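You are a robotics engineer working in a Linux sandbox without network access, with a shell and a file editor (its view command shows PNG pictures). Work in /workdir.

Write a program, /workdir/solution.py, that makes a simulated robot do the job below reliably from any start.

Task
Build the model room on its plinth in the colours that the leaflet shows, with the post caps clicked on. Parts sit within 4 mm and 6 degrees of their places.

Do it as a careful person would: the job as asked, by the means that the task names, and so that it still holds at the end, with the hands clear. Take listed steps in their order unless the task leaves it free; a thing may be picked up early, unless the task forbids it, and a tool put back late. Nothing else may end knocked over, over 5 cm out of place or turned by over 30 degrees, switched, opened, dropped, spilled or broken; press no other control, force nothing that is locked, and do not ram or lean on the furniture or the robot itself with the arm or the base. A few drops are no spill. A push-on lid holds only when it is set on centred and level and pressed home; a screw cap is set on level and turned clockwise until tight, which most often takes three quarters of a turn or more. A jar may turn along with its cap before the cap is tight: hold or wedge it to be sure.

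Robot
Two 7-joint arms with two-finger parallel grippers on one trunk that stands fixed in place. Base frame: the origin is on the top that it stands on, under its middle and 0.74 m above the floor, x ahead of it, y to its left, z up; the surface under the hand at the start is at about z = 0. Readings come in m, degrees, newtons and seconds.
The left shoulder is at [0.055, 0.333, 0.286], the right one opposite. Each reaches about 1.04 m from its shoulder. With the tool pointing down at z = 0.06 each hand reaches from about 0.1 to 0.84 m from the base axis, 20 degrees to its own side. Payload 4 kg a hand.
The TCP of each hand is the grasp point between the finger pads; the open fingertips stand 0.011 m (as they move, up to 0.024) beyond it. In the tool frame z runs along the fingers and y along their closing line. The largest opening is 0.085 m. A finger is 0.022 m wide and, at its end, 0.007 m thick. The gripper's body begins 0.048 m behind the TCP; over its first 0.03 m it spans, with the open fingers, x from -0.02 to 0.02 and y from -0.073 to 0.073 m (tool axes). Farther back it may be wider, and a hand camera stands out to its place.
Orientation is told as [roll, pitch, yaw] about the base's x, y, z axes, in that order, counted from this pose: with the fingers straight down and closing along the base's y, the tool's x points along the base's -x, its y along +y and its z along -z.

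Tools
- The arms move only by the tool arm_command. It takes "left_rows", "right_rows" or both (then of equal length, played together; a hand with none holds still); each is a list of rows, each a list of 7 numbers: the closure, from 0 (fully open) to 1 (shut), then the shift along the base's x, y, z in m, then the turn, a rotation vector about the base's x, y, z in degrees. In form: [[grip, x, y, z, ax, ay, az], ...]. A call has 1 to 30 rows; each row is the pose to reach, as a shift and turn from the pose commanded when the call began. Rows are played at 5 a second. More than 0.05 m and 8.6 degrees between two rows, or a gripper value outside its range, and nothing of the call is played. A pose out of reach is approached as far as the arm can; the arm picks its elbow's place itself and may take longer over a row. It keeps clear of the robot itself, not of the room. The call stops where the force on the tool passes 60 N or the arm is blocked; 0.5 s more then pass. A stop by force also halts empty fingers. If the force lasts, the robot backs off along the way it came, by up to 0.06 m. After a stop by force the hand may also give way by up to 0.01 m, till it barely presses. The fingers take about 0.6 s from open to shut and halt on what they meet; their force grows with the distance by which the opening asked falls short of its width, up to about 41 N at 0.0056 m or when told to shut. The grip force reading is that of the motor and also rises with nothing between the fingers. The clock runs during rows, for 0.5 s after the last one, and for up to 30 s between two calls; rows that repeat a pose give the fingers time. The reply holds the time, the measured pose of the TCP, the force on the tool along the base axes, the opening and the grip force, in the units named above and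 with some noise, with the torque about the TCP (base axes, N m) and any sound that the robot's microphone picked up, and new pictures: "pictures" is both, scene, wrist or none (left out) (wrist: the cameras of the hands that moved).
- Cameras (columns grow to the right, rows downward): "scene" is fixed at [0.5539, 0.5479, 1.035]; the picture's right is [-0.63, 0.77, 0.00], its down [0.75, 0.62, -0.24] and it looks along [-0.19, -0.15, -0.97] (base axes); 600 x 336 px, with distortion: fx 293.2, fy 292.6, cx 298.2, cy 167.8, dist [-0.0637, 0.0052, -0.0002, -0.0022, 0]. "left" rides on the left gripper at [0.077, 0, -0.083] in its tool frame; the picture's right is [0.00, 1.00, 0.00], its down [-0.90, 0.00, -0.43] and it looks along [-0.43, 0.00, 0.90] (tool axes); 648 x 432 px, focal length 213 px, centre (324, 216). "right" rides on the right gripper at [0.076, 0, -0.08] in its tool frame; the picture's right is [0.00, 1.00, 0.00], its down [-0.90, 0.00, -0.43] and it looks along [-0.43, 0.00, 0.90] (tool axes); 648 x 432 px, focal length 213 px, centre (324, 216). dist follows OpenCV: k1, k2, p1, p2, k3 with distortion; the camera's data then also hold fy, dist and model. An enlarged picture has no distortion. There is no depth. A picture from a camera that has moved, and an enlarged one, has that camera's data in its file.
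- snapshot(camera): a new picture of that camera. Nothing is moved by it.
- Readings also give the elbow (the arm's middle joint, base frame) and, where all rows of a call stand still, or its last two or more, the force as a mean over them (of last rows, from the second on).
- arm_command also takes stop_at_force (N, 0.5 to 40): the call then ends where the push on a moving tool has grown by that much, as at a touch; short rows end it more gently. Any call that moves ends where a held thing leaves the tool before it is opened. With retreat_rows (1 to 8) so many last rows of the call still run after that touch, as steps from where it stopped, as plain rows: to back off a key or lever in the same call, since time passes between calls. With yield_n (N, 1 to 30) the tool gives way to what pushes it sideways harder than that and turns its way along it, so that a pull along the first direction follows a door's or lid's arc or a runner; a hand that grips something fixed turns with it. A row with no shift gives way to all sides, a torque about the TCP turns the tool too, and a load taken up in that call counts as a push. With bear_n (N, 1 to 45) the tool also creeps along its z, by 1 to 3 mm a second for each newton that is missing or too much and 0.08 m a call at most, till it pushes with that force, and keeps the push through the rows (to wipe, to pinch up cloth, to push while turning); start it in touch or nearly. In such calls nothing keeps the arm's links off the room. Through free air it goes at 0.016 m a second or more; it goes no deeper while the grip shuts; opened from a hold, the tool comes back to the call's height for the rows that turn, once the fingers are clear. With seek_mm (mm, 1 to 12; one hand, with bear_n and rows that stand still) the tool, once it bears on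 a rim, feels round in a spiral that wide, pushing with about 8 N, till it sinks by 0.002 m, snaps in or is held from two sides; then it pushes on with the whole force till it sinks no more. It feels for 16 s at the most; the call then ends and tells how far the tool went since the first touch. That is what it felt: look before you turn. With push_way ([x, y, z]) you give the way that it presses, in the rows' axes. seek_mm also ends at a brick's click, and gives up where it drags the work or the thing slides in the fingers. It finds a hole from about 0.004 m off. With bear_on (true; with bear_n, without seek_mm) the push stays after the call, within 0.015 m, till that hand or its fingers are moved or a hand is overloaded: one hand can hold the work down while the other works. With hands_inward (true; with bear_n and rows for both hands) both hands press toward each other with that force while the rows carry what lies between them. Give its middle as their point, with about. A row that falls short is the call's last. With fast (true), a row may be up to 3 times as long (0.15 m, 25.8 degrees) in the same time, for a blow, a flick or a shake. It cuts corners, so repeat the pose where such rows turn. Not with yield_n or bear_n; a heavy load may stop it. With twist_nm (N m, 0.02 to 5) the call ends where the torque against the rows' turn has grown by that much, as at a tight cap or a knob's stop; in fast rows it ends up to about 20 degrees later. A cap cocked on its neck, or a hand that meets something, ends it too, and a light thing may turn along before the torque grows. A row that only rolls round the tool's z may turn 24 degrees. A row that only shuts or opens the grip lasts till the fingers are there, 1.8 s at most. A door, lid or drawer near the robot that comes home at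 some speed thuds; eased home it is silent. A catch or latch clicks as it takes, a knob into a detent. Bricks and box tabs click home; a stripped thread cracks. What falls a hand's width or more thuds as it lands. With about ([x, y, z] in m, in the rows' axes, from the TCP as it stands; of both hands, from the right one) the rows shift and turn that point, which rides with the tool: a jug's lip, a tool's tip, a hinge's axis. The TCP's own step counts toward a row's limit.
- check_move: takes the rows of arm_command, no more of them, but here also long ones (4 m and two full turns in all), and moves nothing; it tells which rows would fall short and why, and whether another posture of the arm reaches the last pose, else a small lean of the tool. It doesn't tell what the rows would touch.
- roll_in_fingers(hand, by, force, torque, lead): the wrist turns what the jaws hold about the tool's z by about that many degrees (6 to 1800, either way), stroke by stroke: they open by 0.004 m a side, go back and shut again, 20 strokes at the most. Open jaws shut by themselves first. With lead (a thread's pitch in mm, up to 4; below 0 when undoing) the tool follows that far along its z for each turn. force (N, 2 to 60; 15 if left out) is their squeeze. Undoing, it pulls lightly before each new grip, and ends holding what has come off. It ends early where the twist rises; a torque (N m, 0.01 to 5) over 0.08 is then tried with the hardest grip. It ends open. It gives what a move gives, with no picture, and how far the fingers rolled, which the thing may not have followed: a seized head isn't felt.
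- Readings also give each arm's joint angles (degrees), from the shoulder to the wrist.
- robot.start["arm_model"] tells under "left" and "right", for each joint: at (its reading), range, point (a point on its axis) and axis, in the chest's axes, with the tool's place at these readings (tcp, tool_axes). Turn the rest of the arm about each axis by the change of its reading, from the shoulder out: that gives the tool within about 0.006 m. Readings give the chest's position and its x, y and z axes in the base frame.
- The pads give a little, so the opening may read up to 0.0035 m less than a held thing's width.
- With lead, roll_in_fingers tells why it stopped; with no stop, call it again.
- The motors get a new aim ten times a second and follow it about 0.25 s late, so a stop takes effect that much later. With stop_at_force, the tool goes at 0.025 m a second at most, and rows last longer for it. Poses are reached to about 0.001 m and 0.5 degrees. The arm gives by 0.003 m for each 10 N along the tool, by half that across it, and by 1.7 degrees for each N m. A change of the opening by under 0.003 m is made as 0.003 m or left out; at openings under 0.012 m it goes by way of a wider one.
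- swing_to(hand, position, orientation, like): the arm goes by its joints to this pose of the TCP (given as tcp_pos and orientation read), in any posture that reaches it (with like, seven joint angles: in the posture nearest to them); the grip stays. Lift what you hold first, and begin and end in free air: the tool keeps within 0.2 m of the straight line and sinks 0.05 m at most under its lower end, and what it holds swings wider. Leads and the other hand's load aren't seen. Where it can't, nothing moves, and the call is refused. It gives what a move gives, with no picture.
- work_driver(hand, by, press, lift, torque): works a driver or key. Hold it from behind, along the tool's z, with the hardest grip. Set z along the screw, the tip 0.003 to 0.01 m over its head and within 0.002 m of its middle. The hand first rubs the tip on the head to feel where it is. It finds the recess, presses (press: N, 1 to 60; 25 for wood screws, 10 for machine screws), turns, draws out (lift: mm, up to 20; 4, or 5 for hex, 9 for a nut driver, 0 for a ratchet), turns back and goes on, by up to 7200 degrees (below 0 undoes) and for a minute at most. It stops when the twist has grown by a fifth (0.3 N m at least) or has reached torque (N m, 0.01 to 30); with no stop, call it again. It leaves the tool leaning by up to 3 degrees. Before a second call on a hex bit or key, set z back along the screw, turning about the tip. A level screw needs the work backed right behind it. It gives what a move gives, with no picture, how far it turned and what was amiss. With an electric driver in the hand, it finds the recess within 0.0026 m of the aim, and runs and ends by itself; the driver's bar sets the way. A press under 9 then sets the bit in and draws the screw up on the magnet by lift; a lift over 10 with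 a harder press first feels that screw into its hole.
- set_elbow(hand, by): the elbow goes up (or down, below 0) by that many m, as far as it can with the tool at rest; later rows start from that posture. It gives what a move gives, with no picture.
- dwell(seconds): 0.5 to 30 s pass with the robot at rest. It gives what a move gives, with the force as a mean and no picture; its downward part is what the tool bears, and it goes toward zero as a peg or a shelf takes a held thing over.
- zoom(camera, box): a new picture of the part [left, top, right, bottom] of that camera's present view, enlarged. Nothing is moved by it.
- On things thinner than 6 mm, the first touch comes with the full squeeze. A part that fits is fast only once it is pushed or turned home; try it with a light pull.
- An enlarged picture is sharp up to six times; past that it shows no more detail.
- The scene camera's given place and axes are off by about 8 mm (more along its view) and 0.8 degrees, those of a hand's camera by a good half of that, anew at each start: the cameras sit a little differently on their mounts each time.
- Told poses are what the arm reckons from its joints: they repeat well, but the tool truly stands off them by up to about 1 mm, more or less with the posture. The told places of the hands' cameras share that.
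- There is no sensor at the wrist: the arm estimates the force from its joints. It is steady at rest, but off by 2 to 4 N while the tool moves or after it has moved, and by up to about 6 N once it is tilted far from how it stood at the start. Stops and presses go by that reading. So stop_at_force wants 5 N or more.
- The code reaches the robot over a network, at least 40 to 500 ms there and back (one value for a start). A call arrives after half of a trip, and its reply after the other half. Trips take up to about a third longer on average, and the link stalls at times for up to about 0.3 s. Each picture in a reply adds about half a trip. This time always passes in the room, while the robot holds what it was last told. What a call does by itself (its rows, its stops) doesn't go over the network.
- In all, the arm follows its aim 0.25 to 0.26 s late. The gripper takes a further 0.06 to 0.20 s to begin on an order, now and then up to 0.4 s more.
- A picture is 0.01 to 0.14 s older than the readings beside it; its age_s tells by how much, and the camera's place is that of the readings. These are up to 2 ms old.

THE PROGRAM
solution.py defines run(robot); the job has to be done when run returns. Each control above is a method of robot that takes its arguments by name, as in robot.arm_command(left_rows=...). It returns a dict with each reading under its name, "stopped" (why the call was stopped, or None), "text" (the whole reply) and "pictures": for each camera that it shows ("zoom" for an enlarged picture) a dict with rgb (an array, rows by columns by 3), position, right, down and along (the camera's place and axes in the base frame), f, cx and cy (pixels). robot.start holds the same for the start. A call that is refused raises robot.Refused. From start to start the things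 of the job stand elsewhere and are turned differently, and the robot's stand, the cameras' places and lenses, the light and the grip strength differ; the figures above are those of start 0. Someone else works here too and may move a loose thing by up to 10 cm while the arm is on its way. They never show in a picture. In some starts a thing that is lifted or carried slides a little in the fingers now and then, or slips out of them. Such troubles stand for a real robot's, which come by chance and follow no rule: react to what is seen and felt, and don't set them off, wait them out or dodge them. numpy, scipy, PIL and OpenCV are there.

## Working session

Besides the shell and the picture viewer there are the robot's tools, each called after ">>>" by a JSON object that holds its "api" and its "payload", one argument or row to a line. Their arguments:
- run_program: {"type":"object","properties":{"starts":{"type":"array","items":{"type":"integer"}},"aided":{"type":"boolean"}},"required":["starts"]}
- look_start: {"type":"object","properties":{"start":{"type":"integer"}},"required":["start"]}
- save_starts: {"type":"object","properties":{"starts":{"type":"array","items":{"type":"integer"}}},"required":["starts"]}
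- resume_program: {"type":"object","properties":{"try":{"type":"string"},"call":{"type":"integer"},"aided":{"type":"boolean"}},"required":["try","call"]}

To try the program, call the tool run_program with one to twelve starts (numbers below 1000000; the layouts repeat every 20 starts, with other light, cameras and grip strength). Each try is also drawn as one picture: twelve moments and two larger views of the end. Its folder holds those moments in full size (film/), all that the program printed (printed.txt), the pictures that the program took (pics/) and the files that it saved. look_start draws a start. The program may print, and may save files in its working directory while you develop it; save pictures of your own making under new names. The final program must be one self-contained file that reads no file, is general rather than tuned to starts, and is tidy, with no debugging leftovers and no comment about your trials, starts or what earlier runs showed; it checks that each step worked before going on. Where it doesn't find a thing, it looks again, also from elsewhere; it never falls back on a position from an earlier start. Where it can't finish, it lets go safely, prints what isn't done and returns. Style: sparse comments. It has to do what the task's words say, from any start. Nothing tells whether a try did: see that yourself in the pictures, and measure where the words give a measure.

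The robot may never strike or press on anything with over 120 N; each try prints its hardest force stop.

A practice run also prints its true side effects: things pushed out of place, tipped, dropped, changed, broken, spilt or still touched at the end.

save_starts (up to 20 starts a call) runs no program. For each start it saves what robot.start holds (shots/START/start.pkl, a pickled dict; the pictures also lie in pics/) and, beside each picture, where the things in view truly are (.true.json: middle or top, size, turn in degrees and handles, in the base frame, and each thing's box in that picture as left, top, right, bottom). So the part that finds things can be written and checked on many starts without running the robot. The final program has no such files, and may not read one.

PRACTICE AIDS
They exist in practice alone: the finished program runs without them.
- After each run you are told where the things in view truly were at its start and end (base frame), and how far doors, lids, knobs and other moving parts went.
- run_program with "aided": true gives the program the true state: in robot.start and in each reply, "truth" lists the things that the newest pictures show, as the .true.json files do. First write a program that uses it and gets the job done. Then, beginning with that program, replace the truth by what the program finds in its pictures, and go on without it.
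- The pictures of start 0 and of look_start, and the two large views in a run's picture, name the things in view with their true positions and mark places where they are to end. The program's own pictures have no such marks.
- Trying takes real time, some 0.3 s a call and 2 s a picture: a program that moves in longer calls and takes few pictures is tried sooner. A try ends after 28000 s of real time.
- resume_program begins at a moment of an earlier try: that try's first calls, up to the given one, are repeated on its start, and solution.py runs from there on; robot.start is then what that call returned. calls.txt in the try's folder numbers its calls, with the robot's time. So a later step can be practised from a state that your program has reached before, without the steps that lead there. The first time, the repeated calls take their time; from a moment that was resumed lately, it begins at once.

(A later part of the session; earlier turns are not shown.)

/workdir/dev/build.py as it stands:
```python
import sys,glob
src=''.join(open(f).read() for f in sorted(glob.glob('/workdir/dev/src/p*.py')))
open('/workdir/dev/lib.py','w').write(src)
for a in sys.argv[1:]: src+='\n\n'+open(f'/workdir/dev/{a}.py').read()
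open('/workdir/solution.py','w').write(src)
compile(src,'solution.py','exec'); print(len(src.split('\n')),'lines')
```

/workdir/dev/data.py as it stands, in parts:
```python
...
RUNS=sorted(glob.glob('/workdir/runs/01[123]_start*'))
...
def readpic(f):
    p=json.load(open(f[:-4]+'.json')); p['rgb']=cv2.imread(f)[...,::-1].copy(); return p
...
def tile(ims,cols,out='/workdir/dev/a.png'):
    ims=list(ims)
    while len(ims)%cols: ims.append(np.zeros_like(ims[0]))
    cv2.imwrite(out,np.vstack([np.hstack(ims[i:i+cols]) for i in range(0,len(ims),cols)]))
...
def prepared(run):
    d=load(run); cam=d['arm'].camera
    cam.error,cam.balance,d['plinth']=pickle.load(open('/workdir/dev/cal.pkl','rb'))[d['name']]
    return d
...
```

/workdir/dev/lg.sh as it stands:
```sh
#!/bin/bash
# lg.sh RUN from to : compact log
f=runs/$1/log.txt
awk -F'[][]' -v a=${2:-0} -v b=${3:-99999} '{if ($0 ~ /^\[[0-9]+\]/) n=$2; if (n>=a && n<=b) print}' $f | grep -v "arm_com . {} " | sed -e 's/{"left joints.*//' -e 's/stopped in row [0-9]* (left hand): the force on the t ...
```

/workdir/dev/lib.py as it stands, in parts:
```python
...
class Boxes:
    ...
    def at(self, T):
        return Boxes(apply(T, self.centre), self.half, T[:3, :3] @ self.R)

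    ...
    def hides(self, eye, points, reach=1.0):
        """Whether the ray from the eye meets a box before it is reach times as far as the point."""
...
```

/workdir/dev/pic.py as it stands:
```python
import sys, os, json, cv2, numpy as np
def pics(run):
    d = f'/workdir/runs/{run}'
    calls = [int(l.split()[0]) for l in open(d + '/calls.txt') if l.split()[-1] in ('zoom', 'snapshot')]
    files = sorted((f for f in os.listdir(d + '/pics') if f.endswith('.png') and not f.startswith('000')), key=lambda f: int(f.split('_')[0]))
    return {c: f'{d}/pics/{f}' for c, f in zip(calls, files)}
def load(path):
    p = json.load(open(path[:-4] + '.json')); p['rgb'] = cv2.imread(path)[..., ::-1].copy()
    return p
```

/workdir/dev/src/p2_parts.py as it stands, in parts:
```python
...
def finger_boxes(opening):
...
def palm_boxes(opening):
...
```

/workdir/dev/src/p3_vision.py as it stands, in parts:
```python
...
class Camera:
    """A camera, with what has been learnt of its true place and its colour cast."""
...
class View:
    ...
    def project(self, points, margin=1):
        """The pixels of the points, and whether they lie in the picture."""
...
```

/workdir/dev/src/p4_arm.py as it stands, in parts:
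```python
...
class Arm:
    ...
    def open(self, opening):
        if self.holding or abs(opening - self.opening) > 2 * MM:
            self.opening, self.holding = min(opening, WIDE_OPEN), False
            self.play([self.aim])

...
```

```bash
cd /workdir; dev/lg.sh 018_start4 0 999 175 | grep -v "^       " | grep -v "inspect ->" | grep -v "pick ->" | head -150
```

```text
[25]  sweep -> rail/wh1.11(440,592) rail/wh1.10(395,592) cap/go1.09(340,535) cap/go1.07(340,591) cap/go1.07(340,648) wall/pi1.05(360,82) dado/gr1.04(403,78) wall/ye1.04(272,89
[25] set_up -> left plinth(366.3,361.1,-0.0)y-137.9 true(366,360,0)y-138t0 cam(-1.7,0.8,1.2)(0.36,0.41,-0.08)
[25] do =========== post 1 t=40 cpu=16
[31]  pick post/whi q0.93 s0.74 n284 (279.9,537.1,89.5)y89.6t0.0 true(280,536,90)y90t0 grip(0,0,44) pitch0 cost0.0 open38
[41]  measure_hold -> post/whi q0.80 s0.68 n160 (468.0,357.2,123.8)y-138.0t0.0 true(468,355,123)y-138t0 hold(1.5,-1.6,42.0)(-0.1,0.2,-0.1)
[46]   measure_hold -> post/whi q0.73 s0.59 n109 (464.9,352.4,103.1)y-138.0t0.1 true(465,351,103)y-138t0 hold(0.8,-1.2,43.1)(-0.1,0.3,-0.1)
[48]  plant -> True tcp(467.2,353.2,127.5) seat(467.7,353.9,127.9) () true(468,353,85)y-137t0
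[56]  find_in_place -> off(-0.2,0.6,-0.2)t0.3 seat(467.9,354.9,85.0) true(468,354,85)y-137t0
[56]  measure_pegs -> (-72.3,72.5)
[56] do =========== post 2 t=127 cpu=21
[63]  pick post/whi q0.92 s0.72 n298 (279.9,645.0,89.7)y90.1t0.0 true(280,644,90)y90t0 grip(0,0,44) pitch0 cost0.0 open38
[73]  measure_hold -> post/whi q0.27 s0.32 n102 (359.8,258.4,124.5)y42.0t0.5 true(360,259,124)y-138t0 hold(0.2,-0.1,45.0)(0.2,0.0,0.1)
[78]   measure_hold -> post/whi q0.60 s0.57 n91 (363.9,262.0,103.0)y42.1t0.4 true(364,262,103)y-138t1 hold(-0.4,0.1,44.8)(-0.2,0.0,0.1)
[80]    > arm l bear=12 seek=3 (361.2,257.1,129.6) F (-0.7,-0.3,1.0) w 0.022 it sank and bears again, or is held from two sides; the commanded pose 
[80]  plant -> True tcp(361.2,257.1,129.6) seat(360.6,257.7,130.3) () true(361,257,85)y-138t0
[88]  find_in_place -> off(0.6,0.5,-0.4)t0.3 seat(360.9,258.7,85.2) true(361,258,85)y-138t0
[88]  measure_pegs -> (-72.2,72.6) (72.2,72.4)
[88] do =========== post 3 t=187 cpu=26
[95]   !! inspect Trouble('arm_command was refused: row 8 steps farther than a row can; nothing moved')
[97] do =========== post 3 t=205 cpu=30
[110]   !! inspect Trouble('arm_command was refused: row 10 steps farther than a row can; nothing moved')
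[112] do =========== post 3 t=235 cpu=37
[132]  sweep -> cap/go1.09(340,591) cap/go1.08(340,647) cap/go1.08(340,535) wall/pi1.06(360,81) rail/wh1.05(395,591) rail/wh1.04(440,591) post/wh1.04(280,591) dado/gr1.02(404,
[152]   !! inspect Trouble('arm_command was refused: row 12 steps farther than a row can; nothing moved')
[154] do =========== post 3 t=327 cpu=60
[194]  sweep -> rail/wh1.11(395,591) cap/go1.09(340,591) cap/go1.09(340,535) dado/gr1.08(404,77) cap/go1.08(340,647) rail/wh1.07(440,592) post/wh1.03(280,591) dado/bl0.95(448,
[201]  pick post/whi q0.88 s0.70 n299 (279.8,591.4,89.5)y-0.1t0.0 true(280,590,90)y90t0 grip(0,0,44) pitch0 cost0.0 open38
[210]  measure_hold -> post/whi q0.00 s0.41 n142 (370.1,461.9,123.2)y-48.0t0.4 true(371,461,123)y-138t0 hold(-0.4,-0.3,44.0)(-0.2,0.1,-0.1)
[215]   measure_hold -> post/whi q0.00 s0.35 n94 (373.5,459.5,103.0)y-48.1t0.2 true(374,459,103)y-138t0 hold(-0.4,-0.3,43.2)(-0.2,0.1,-0.1)
[217]    > arm l bear=12 seek=3 (372.5,461.8,127.8) F (-1.2,-2.6,1.9) w 0.022 it sank and bears again, or is held from two sides; the commanded pose 
[217]  plant -> True tcp(372.5,461.8,127.8) seat(371.6,462.3,127.7) () true(372,461,85)y-138t0
[226]  find_in_place -> off(-0.2,0.0,0.3)t0.3 seat(371.6,462.1,85.1) true(372,461,85)y-138t0
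[226]  measure_pegs -> (-72.3,72.4) (72.3,72.5) (-72.3,-72.4)
[226] do =========== blue dado panel t=480 cpu=90
[232]  pick dado/blu q1.06 s0.80 n324 (446.6,73.6,28.9)y85.1t2.5 true(447,73,29)y85t0 grip(0,0,20) pitch0 cost1.2 open22
[242]  measure_hold -> dado/blu q1.06 s0.88 n80 (420.1,410.1,187.7)y132.0t0.4 true(420,409,189)y132t0 hold(-0.3,-0.8,20.8)(0.0,-0.4,-0.1)
[242]  measure_pegs -> (-72.1,72.3) (-72.3,-72.4)
[251]  slide_in -> True tcp(419.3,407.9,87.8) seat(419.5,408.0,64.1) (0.024,) true(419,407,68)y132t0
[259]  find_in_place -> off(0.2,-0.5,-0.1)t2.3 seat(419.8,408.5,43.2) true(419,407,43)y132t0
[265]  press_home -> -0.4 clicks0 true(419,407,43)y132t0
[265]  measure_pegs -> (-72.0,72.6) (72.2,72.4) (-72.4,-72.4)
[265] do =========== green dado panel t=548 cpu=96
[272]  pick dado/gre q1.07 s0.80 n319 (401.4,77.6,27.5)y85.1t3.3 true(402,77,29)y85t0 grip(0,0,29) pitch0 cost2.5 open14
[281]  measure_hold -> dado/gre q1.10 s0.92 n110 (413.6,310.7,188.1)y-138.1t0.8 true(414,309,190)y-138t1 hold(2.0,-1.4,29.2)(-0.2,0.7,-0.2)
[281]  measure_pegs -> (-72.0,71.5) (72.2,72.4)
[284]  measure_hold -> dado/gre q1.11 s0.93 n108 (414.3,306.5,189.8)y-137.6t0.1 true(415,305,192)y-138t0 hold(2.0,-1.2,28.9)(-0.2,0.6,-0.1)
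[284]  measure_pegs -> (-71.9,71.6) (72.2,72.4)
[294]  slide_in -> True tcp(414.2,305.1,87.4) seat(413.9,305.0,71.7) (0.016,) true(415,306,60)y-138t0
[302]  find_in_place -> off(-1.1,0.7,0.5)t2.1 seat(414.3,306.7,43.0) true(415,306,43)y-138t0
[308]  press_home -> -0.0 clicks0 true(415,306,43)y-138t0
[308]  measure_pegs -> (-72.4,72.2) (72.0,72.5) (-72.1,-72.3)
[308] do =========== left dado rail t=619 cpu=101
[315]  pick rail/whi q1.15 s0.88 n351 (394.7,591.3,13.8)y-89.9t0.0 true(395,590,15)y90t0 grip(2,0,21) pitch5 cost0.7 open28
[325]  measure_hold -> rail/whi q0.73 s0.73 n132 (420.5,409.1,174.8)y132.0t1.0 true(420,408,176)y132t0 hold(0.9,-0.7,23.1)(-0.2,-5.6,-0.1)
[325]  measure_pegs -> (-72.3,72.3) (-72.1,-72.3)
[337]  slide_in -> True tcp(417.5,410.0,92.7) seat(417.3,410.3,94.5) (0,) true(419,408,71)y132t0
[345]  find_in_place -> off(-0.0,-0.7,-0.9)t0.4 seat(419.9,408.7,71.3) true(419,408,71)y132t0
[345]  measure_pegs -> (-72.2,72.5) (72.1,72.7) (-72.3,-72.4)
[345] do =========== right dado rail t=681 cpu=105
[351]  pick rail/whi q1.16 s0.91 n351 (439.9,591.4,13.9)y90.0t0.0 true(440,590,15)y90t0 grip(-2,0,21) pitch5 cost0.7 open28
[361]  measure_hold -> rail/whi q0.88 s0.71 n142 (413.7,306.2,173.4)y-137.7t1.7 true(414,305,176)y42t0 hold(-1.1,-1.1,24.2)(0.3,2.7,-0.2)
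[361]  measure_pegs -> (-72.1,71.5) (72.1,72.7)
[372]  slide_in -> True tcp(416.9,307.7,94.3) seat(416.7,307.5,94.8) (0,) true(415,306,72)y42t1
[380]  find_in_place -> off(-0.4,0.9,-1.0)t1.6 seat(414.5,306.9,70.9) true(415,306,71)y42t0
[380]  measure_pegs -> (-72.6,72.5) (72.0,72.7) (-72.5,-72.4)
[380] do =========== pink clock wall t=738 cpu=108
[386]  pick wall/pin q0.96 s0.70 n351 (357.5,81.1,42.1)y-95.1t0.0 true(357,81,42)y85t0 grip(0,0,28) pitch0 cost0.6 open22
[396]  measure_hold -> wall/pin q1.01 s0.82 n80 (420.5,409.6,202.2)y132.0t0.2 true(420,409,202)y132t0 hold(0.2,-0.6,28.2)(0.0,-0.1,0.0)
[396]  measure_pegs -> (-72.4,72.1) (-72.5,-72.4)
[406]  slide_in -> True tcp(419.5,408.1,140.1) seat(419.4,408.1,140.6) (0,) true(419,408,112)y132t0
[414]  find_in_place -> off(0.3,-0.5,-0.4)t0.2 seat(419.8,408.5,112.3) true(419,408,112)y132t0
[414]  measure_pegs -> (-72.0,72.6) (72.2,72.6) (-72.3,-72.4)
[414] do =========== yellow window wall t=792 cpu=110
[420]  pick wall/yel q1.00 s0.73 n351 (269.3,88.8,42.2)y85.1t1.2 true(269,88,42)y85t0 grip(0,0,28) pitch0 cost0.6 open22
[429]  measure_hold -> wall/yel q1.10 s0.92 n87 (414.4,307.6,202.1)y-138.1t0.4 true(414,306,202)y-138t0 hold(0.4,-0.9,28.5)(-0.3,0.1,-0.1)
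[429]  measure_pegs -> (-72.0,71.3) (72.2,72.6)
[439]  slide_in -> True tcp(415.2,305.4,140.2) seat(415.0,305.7,140.5) (0,) true(415,305,112)y-138t0
[447]  find_in_place -> off(-0.3,0.8,-0.3)t0.4 seat(414.3,306.8,111.9) true(415,305,112)y-138t0
[447]  measure_pegs -> (-72.3,72.6) (72.1,72.6) (-72.5,-72.4)
[447] do =========== post cap 1 t=846 cpu=112
[453]  pick cap/gol q1.01 s0.87 n144 (338.3,535.0,15.4)y-0.0t0.0 true(339,534,17)y90t0 grip(0,0,19) pitch0 cost0.9 open40
[463]  measure_hold -> cap/gol q1.02 s0.86 n64 (468.3,356.0,192.5)y131.8t0.1 true(468,355,193)y-123t0 hold(-0.7,-0.6,19.0)(0.0,-0.1,0.2)
[463]  measure_pegs -> (-72.3,72.7)
[470]  set_on -> True tcp(469.9,353.8,175.7) seat(468.7,353.7,175.6) () true(469,353,158)y-123t0
[478]  find_in_place -> off(-1.0,1.1,0.1)t0.7 seat(467.9,354.9,156.6) true(468,354,158)y-123t0
[486]    > arm l  (469.0,354.6,189.0) F (1.2,-1.3,24.4) w 0.0  snap
[487]  press_home -> -0.1 clicks1 true(468,354,157)y-123t0
[487] do =========== post cap 2 t=909 cpu=115
[493]  pick cap/gol q1.01 s0.87 n144 (338.4,591.1,16.4)y0.0t0.0 true(339,590,17)y90t0 grip(0,0,17) pitch0 cost0.5 open40
[502]  measure_hold -> cap/gol q1.08 s0.90 n68 (359.9,259.4,191.7)y-138.1t0.4 true(360,259,193)y162t0 hold(0.5,-1.0,18.2)(0.2,0.4,-0.0)
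[502]  measure_pegs -> (72.2,71.7)
[508]  set_on -> True tcp(361.4,258.1,175.2) seat(360.9,257.9,174.5) () true(362,258,158)y162t0
[516]  find_in_place -> off(-0.4,0.7,1.3)t0.4 seat(360.7,258.7,156.3) true(361,258,158)y162t0
[521]    > arm l  (361.4,258.5,189.3) F (-0.9,-1.8,13.9) w 0.0  snap
[522]  press_home -> 0.4 clicks2 true(361,258,157)y162t0
[522] do =========== post cap 3 t=962 cpu=118
[528]  pick cap/gol q1.01 s0.88 n144 (338.3,647.2,15.9)y0.0t0.0 true(339,646,17)y90t0 grip(0,0,17) pitch0 cost0.5 open40
[537]  measure_hold -> cap/gol q1.09 s0.90 n64 (370.3,462.6,192.5)y-48.2t0.8 true(371,463,193)y-153t0 hold(1.1,-0.5,18.3)(-0.1,-0.6,0.1)
[537]  measure_pegs -> (-71.3,-71.9)
[543]  set_on -> True tcp(373.0,461.3,175.3) seat(372.1,460.9,174.5) () true(372,462,158)y-153t0
[551]  find_in_place -> off(-0.7,-0.3,1.1)t0.7 seat(371.5,462.1,156.4) true(372,461,158)y-153t0
[558]    > arm l  (371.7,462.3,189.1) F (-1.8,-1.4,23.9) w 0.0  snap
[559]  press_home -> 0.2 clicks3 true(372,461,157)y-153t0
```

View /workdir/runs/018_start4/film.png

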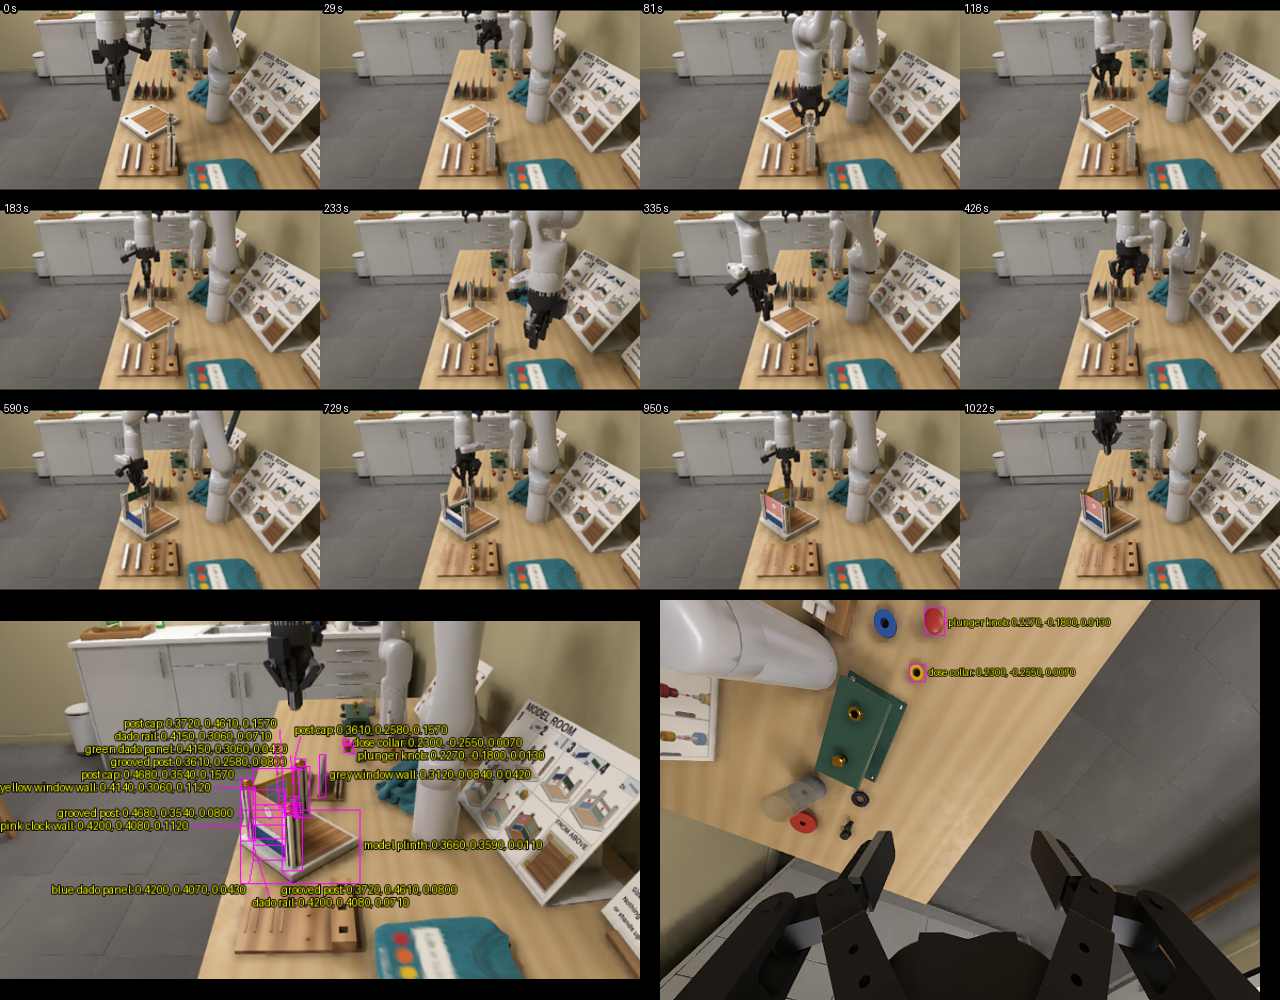

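```bash
cd /workdir && cp solution.py dev/sol_018.py; python3 -c "
import cv2,numpy as np
ims=[cv2.imread(f'runs/018_start4/o{n:04d}_hold.jpg') for n in (210,214,215,46)]
cv2.imwrite('dev/a.png',np.vstack([np.hstack(ims[:2]),np.hstack(ims[2:])]))"; dev/lg.sh 018_start4 25 31 400;  dev/lg.sh 018_start4 57 63 400; dev/lg.sh 018_start4 88 200 600 | head -30
```

```text
[25]  sweep -> rail/wh1.11(440,592) rail/wh1.10(395,592) cap/go1.09(340,535) cap/go1.07(340,591) cap/go1.07(340,648) wall/pi1.05(360,82) dado/gr1.04(403,78) wall/ye1.04(272,89) post/wh1.03(280,537) post/wh1.01(280,645) dado/bl1.01(448,74) post/wh0.77(282,589) cap/go0.67(80,-124) cap/go0.59(185,743) cap/go0.52(262,33) rail/wh0.50(42,-121) post/wh0.44(162,722) post/wh0.43(184,-104) post/wh0.39(150,7
[25] set_up -> left plinth(366.3,361.1,-0.0)y-137.9 true(366,360,0)y-138t0 cam(-1.7,0.8,1.2)(0.36,0.41,-0.08)
[25] do =========== post 1 t=40 cpu=16
[31]  inspect -> 
       cap/gol q1.05 s0.91 n123 (340.0,535.0,15.8)y-0.0t0.0 true(340,534,17)y90t0
       cap/gol q1.03 s0.88 n135 (339.9,591.3,16.0)y0.1t0.0 true(340,590,17)y90t0
       post/whi q0.93 s0.74 n284 (279.9,537.1,89.5)y89.6t0.0 true(280,536,90)y90t0
       post/whi q0.88 s0.70 n252 (279.9,591.3,89.7)y0.1t0.0 true(280,590,90)y90t0
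[31]  pick post/whi q0.93 s0.74 n284 (279.9,537.1,89.5)y89.6t0.0 true(280,536,90)y90t0 grip(0,0,44) pitch0 cost0.0 open38
[63]  inspect -> 
       cap/gol q1.07 s0.89 n133 (339.8,590.6,15.9)y0.0t0.0 true(340,590,17)y90t0
       post/whi q0.92 s0.72 n298 (279.9,645.0,89.7)y90.1t0.0 true(280,644,90)y90t0
       post/whi q0.91 s0.71 n208 (279.5,590.5,90.4)y0.3t0.0 true(280,590,90)y90t0
       cap/gol q1.05 s0.90 n114 (339.8,646.8,16.2)y-0.0t0.0 true(340,646,17)y90t0
[63]  pick post/whi q0.92 s0.72 n298 (279.9,645.0,89.7)y90.1t0.0 true(280,644,90)y90t0 grip(0,0,44) pitch0 cost0.0 open38
[88]  find_in_place -> off(0.6,0.5,-0.4)t0.3 seat(360.9,258.7,85.2) true(361,258,85)y-138t0
[88]  measure_pegs -> (-72.2,72.6) (72.2,72.4)
[88] do =========== post 3 t=187 cpu=26
[94]  inspect -> 
       cap/gol q1.11 s0.88 n168 (339.7,646.6,12.8)y0.5t175.6 true(340,646,17)y90t0
       cap/gol q1.03 s0.87 n159 (339.7,535.0,16.4)y-0.1t0.0 true(340,534,17)y90t0
       cap/gol q0.84 s0.72 n156 (339.8,590.9,16.6)y0.2t0.0 true(340,590,17)y90t0
[95]   !! inspect Trouble('arm_command was refused: row 8 steps farther than a row can; nothing moved')
[97] do =========== post 3 t=205 cpu=30
[103]  inspect -> 
       rail/whi q1.09 s0.85 n357 (394.7,591.3,13.5)y90.1t0.0 true(395,590,15)y90t0
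       rail/whi q1.09 s0.88 n341 (439.9,591.5,14.1)y-89.9t0.0 true(440,590,15)y90t0
[109]  inspect -> 
       cap/gol q0.85 s0.70 n174 (187.2,742.4,30.8)y-4.9t154.7 true(340,646,17)y90t0
[110]   !! inspect Trouble('arm_command was refused: row 10 steps farther than a row can; nothing moved')
[112] do =========== post 3 t=235 cpu=37
[118]  inspect -> 
       cap/gol q0.86 s0.71 n180 (187.3,742.7,30.5)y-3.8t151.7 true(340,646,17)y90t0
[132]  sweep -> cap/go1.09(340,591) cap/go1.08(340,647) cap/go1.08(340,535) wall/pi1.06(360,81) rail/wh1.05(395,591) rail/wh1.04(440,591) post/wh1.04(280,591) dado/gr1.02(404,78) dado/bl0.97(448,74) cap/go0.73(187,743) wall/ye0.71(264,86) cap/go0.68(85,-127) post/wh0.53(135,729) rail/wh0.53(-30,271) rail/wh0.49(159,726) cap/go0.47(286,138) post/wh0.43(158,721) wall/ye0.40(283,128) post/wh0.37(120,736) post/wh0.29(-112,794) rail/wh0.27(187,-103) post/wh0.26(-130,659)
[138]  inspect -> 
       cap/gol q1.10 s0.88 n168 (339.3,647.0,11.9)y179.0t177.3 true(340,646,17)y90t0
       cap/gol q1.01 s0.85 n168 (339.7,534.8,15.4)y-0.1t0.0 true(340,534,17)y90t0
       cap/gol q0.84 s0.73 n156 (339.6,590.9,16.3)y0.2t0.0 true(340,590,17)y90t0
[144]  inspect -> 
[151]  inspect -> 
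       cap/gol q0.89 s0.75 n130 (186.9,743.2,30.6)y-3.4t150.8 true(340,646,17)y90t0
       cap/gol q0.61 s0.49 n137 (166.7,779.7,180.5)y-50.0t92.8 true(340,646,17)y90t0
[152]   !! inspect Trouble('arm_command was refused: row 12 steps farther than a row can; nothing moved')
[154] do =========== post 3 t=327 cpu=60
[160]  inspect -> 
```

View /workdir/dev/a.png

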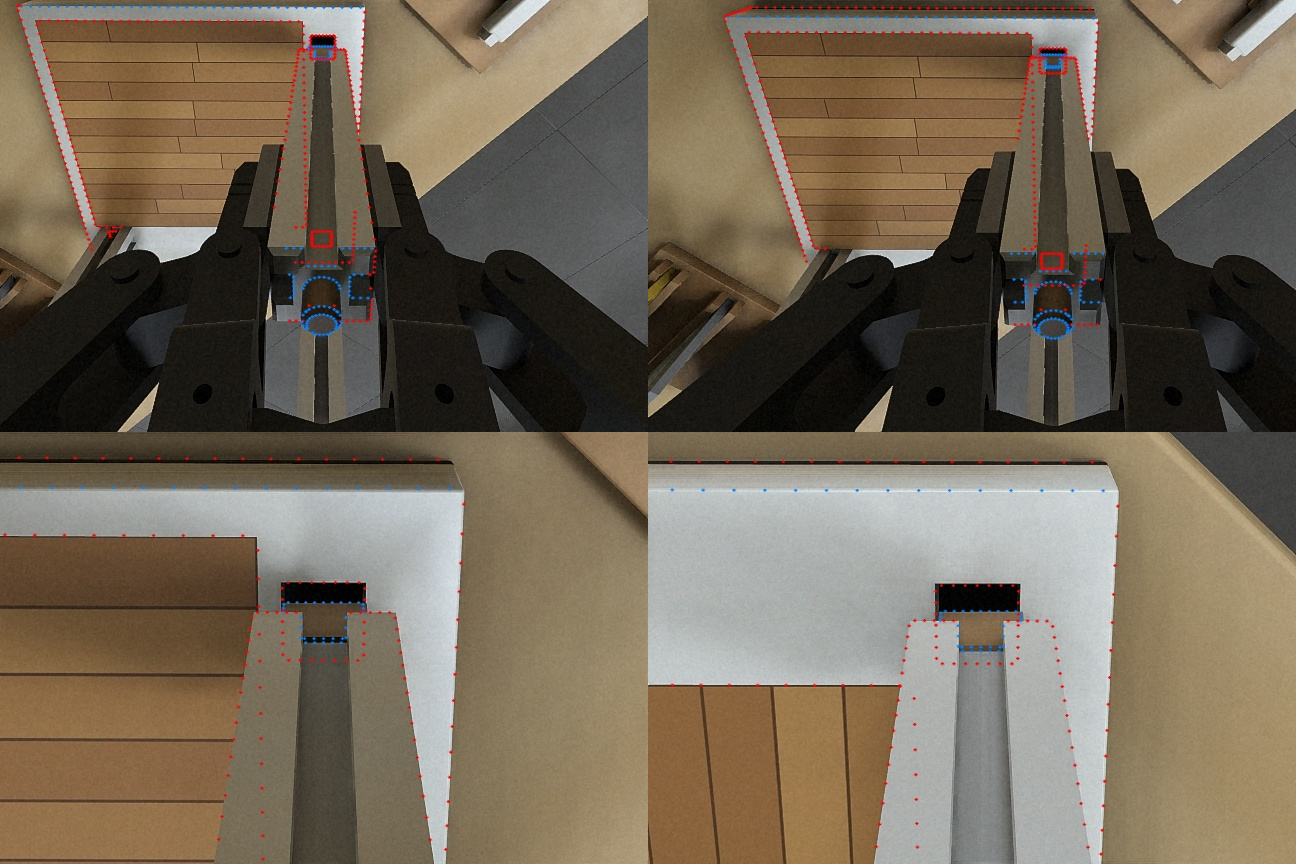

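```bash
cd /workdir && cat dev/data.py && sed -n 1,20p dev/t4.py && ls runs | tr '\n' ' '
```

```text
import sys,glob,pickle,json,time
sys.path.insert(0,'/workdir/dev')
from lib import *
import lib
RUNS=sorted(glob.glob('/workdir/runs/01[123]_start*'))
class FakeRobot:
    pass
def readpic(f):
    p=json.load(open(f[:-4]+'.json')); p['rgb']=cv2.imread(f)[...,::-1].copy(); return p
def load(run):
    m=pickle.load(open(run+'/meta.pkl','rb'))
    st=m['start']; st['pictures']={k:readpic(f'{run}/pics/000_{k}.png') for k in ('left','right','scene')}
    r=FakeRobot(); r.start=st; link=Link(r); arms={s:Arm(link,s) for s in ('left','right')}
    fs=sorted(glob.glob(run+'/pics/*.png'))[3:]
    views=[]; truth={}
    for s,f in zip(m['shots'],fs):
        a=arms[s['side']]; p=dict(s['pic']); p['rgb']=cv2.imread(f)[...,::-1].copy()
        v=View(p,a.camera,(finger_boxes(s['width'])+palm_boxes(s['width'])).at(s['tool'])); v.tag=s['tag']; v.tool=s['tool']; views.append(v)
        for t in s['truth'] or []:
            if 'centre' in t: truth[(t['name'],tuple(np.round(np.array(t['centre'])/.01)))]=t
    tr=[]
    for t in truth.values():
        if not any(u['name']==t['name'] and np.linalg.norm(np.subtract(u['centre'],t['centre']))<.006 for u in tr): tr.append(t)
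    return dict(start=st,arms=arms,arm=a,views=views,truth=tr,name=run.split('start')[-1])
NAMES={'model plinth':PLINTH,'grooved post':POST,'green dado panel':GREEN,'blue dado panel':BLUE,'dado rail':RAIL,'yellow window wall':YELLOW,'pink clock wall':PINK,'post cap':CAP,'grey window wall':GREY}
def true_pose(t):
    c=np.array(t['centre'],float); sh=NAMES[t['name']]
    if sh is PLINTH: c[2]-=.011
    if sh is POST: c[2]+=.004
    R=turn(Z,t['yaw'])
    if sh is RAIL and t['tilt']>80: R=R@turn(X,90)
    return frame(c,R)
def draw(view,items,screens=None,scale=1,im=None):
    im=cv2.resize(view.rgb[...,::-1],None,fx=scale,fy=scale,interpolation=cv2.INTER_CUBIC) if im is None else im
    for sh,pose in items:
        _,_,px,_,_,ends=visible_edges(sh,pose,view,screens or Boxes())
        for p,e in zip(px,ends):
            cv2.circle(im,tuple(int(v) for v in ((p+.5)*scale-.5)*16),12,(0,0,255) if e else (255,128,0),-1,cv2.LINE_AA,4)
    return im
def tile(ims,cols,out='/workdir/dev/a.png'):
    ims=list(ims)
    while len(ims)%cols: ims.append(np.zeros_like(ims[0]))
    cv2.imwrite(out,np.vstack([np.hstack(ims[i:i+cols]) for i in range(0,len(ims),cols)]))
def scatter(sets,xr,yr,xs,ys,W=700,H=480):
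    im=np.full((H,W,3),255,np.uint8)
    fx=lambda x:((x-xr[0])/(xr[1]-xr[0])*W); fy=lambda y:(H-(y-yr[0])/(yr[1]-yr[0])*H)
    for x in np.arange(xr[0],xr[1],xs): cv2.line(im,(int(fx(x)),0),(int(fx(x)),H),(220,220,220)); cv2.putText(im,f'{x:g}',(int(fx(x))+2,H-3),0,.4,(0,0,0))
    for y in np.arange(yr[0],yr[1],ys): cv2.line(im,(0,int(fy(y))),(W,int(fy(y))),(220,220,220)); cv2.putText(im,f'{y:.2g}',(2,int(fy(y))-2),0,.4,(0,0,0))
    for x,y,c in sets:
        u,v=fx(x).astype(int),fy(y).astype(int); k=(u>=0)&(u<W)&(v>=0)&(v<H); im[v[k],u[k]]=c
    return im
def prepared(run):
    d=load(run); cam=d['arm'].camera
    cam.error,cam.balance,d['plinth']=pickle.load(open('/workdir/dev/cal.pkl','rb'))[d['name']]
    return d
def err(sh,pose,d):
    ts=[t for t in d['truth'] if NAMES.get(t['name']) is sh]
    if not ts: return 999,0,None
    t=min(ts,key=lambda t:np.linalg.norm(true_pose(t)[:3,3]-pose[:3,3])); T=true_pose(t)
    a=min(gap(pose@F,T)[1] for F in sh.flips) if (t['tilt']<2 or t['tilt']==90) and sh is not CAP else abs(angle(pose[:3,2],Z)-t['tilt'])
    return gap(pose,T)[0]*1e3,a,t
from data import *
BORDER=Boxes.spans((-95,95,61,95,0,22),(-95,-61,-95,95,0,22),(87,95,-95,95,0,22),(-95,95,-95,-87,0,22))
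def report(d,fits):
    out=[]
    for sh in PARTS:
        fs=sorted([f for f in fits if f.shape is sh],key=lambda f:-f.quality); n=sum(NAMES.get(t['name']) is sh for t in d['truth'])
        out.append((sh.kind if sh.colour in('white','gold') else sh.colour[:3])+' '+' '.join(('%.2f(%.0f,%.0f)'%(f.quality,*err(sh,f.pose,d)[:2]) if err(sh,f.pose,d)[0]<25 else 'x%.2f'%f.quality) for f in fs[:n+1]).replace('0.','.'))
    return '|'.join(out)
def go(run,tags):
    d=prepared(run); t0=time.time()
    vs=[v for v in d['views'] if v.tag=='wide']; va=[v for v in d['views'] if v.tag in tags]
    hull=Hull(vs,{s.colour for s in PARTS},d['plinth'][:3,3],.46,BORDER.at(d['plinth']))
    c=candidates(hull,PARTS); t1=time.time()
    fits=[best_fit(g,va,PLINTH.boxes.at(d['plinth'])) for g in c]
    return d['name']+' '+report(d,fits)+f' {t1-t0:.0f}+{time.time()-t1:.0f}s'
if __name__=='__main__':
    import multiprocessing as mp
    cv2.setNumThreads(1)
    with mp.Pool(2) as p:
        for r in p.starmap(go,[(run,sys.argv[1].split(',')) for run in RUNS if len(sys.argv)<3 or run.split('start')[-1] in sys.argv[2:]]): print(r)
002_start1 003_start2 004_start1 004_start10 004_start109 004_start11 004_start13 004_start14 004_start16 004_start18 004_start25 004_start4 004_start6 004_start7 005_start4 006_start4 007_start4 008_start23 008_start24 008_start27 008_start28 008_start29 008_start32 008_start42 008_start45 009_start23 010_start24 010_start27 010_start28 010_start29 010_start32 010_start42 010_start45 011_start1 012_start200 012_start202 012_start205 012_start206 012_start208 012_start209 012_start210 012_start211 012_start212 012_start213 012_start214 012_start215 013_start201 013_start216 013_start218 013_start219 014_start4 015_start4 016_start4 017_start4 018_start4 
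```

```bash
cd /workdir && python3 dev/build.py && sed -i 's/c\[2\]+=.004/c[2]+=.005/' dev/data.py && cat > dev/t8.py <<'EOF'
from data import *
from pic import pics, load as lp
def crop(v, p, size=0.022, out=150):
    px, ok = v.project(p[None])
    if not ok[0] or v.hand.hides(v.eye, p[None])[0]: return None
    r = size * v.f[0] / np.linalg.norm(v.eye - p)
    M = np.array([[out / (2 * r), 0, out / 2 - px[0, 0] * out / (2 * r)], [0, out / (2 * r), out / 2 - px[0, 1] * out / (2 * r)]])
    return cv2.warpAffine(v.rgb[..., ::-1], M, (out, out), flags=cv2.INTER_CUBIC)
ims = []
for name in ('216', '211', '214', '218'):
    d = prepared([r for r in RUNS if r.endswith('start' + name)][0])
    for t in d['truth']:
        if t['name'] == 'post cap' and (t['tilt'] > 5 or name == '216'):
            cs = [c for v in d['views'] if v.tag == 'near' for c in [crop(v, np.array(t['centre']))] if c is not None][:4]
            cs += [np.zeros((150, 150, 3), np.uint8)] * (4 - len(cs))
            cv2.putText(cs[0], f"{name} t{t['tilt']} z{t['centre'][2]}", (2, 12), 0, .4, (255, 255, 255))
            ims += cs
P = pics('018_start4'); meta = {m['n']: m for m in pickle.load(open('/workdir/runs/018_start4/meta.pkl', 'rb'))}
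for ns, p in (((90, 92, 94), (.3397, .6466, .016)), ((105, 107, 109), (.187, .7424, .031))):
    cs = []
    for n in [k for k in P if ns[0] - 1 <= k <= ns[-1]]:
        pic = lp(P[n]); cam = Camera(pic); cam.error = meta[n]['error']
        c = crop(View(pic, cam), np.array(p))
        if c is not None: cs.append(c)
    ims += (cs + [np.zeros((150, 150, 3), np.uint8)] * 4)[:4]
tile(ims, 8)
EOF
cd dev && python3 t8.py
```

```text
1627 linesTraceback (most recent call last):
  File "/workdir/dev/t8.py", line 22, in <module>
    pic = lp(P[n]); cam = Camera(pic); cam.error = meta[n]['error']
                                                   ~~~~^^^
KeyError: 104
```

View /workdir/dev/a.png

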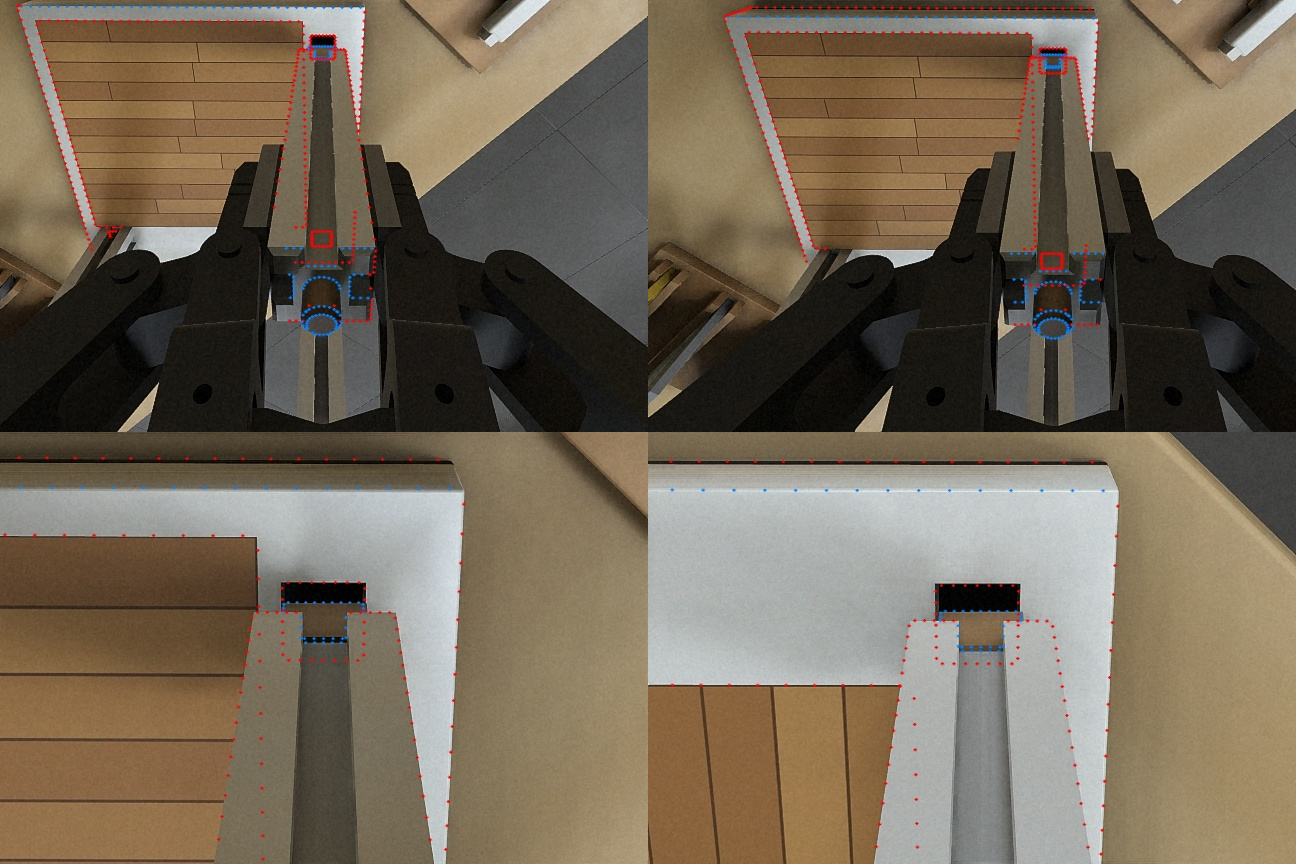

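```bash
cd /workdir && cat >> dev/data.py <<'EOF'
def run_views(run):
    """call number -> View, for a run made with the debug hooks."""
    d = f'/workdir/runs/{run}'
    meta = pickle.load(open(d + '/meta.pkl', 'rb'))
    fs = sorted((f for f in glob.glob(d + '/pics/*.png') if '/000_' not in f), key=lambda f: int(f.split('/')[-1].split('_')[0]))
    out = {}
    for m, f in zip(meta, fs):
        p = readpic(f); cam = Camera(p); cam.error, cam.balance = m['error'], m['balance']
        v = View(p, cam, (finger_boxes(m['width']) + palm_boxes(m['width'])).at(m['tool'])); v.m = m; out[m['n']] = v
    return out
EOF
python3 - <<'EOF'
s=open('/workdir/dev/t8.py').read()
a=s.index("P = pics("); 
s=s[:a]+'''V = run_views('018_start4')
for ns, p in (((90, 92, 94), (.3397, .6466, .016)), ((105, 107, 109), (.187, .7424, .031))):
    cs = [c for n in V if ns[0] - 1 <= n <= ns[-1] for c in [crop(V[n], np.array(p))] if c is not None]
    ims += (cs + [np.zeros((150, 150, 3), np.uint8)] * 4)[:4]
tile(ims, 8)
'''
open('/workdir/dev/t8.py','w').write(s)
EOF
cd dev && python3 t8.py && echo ok
```

```text
ok
```

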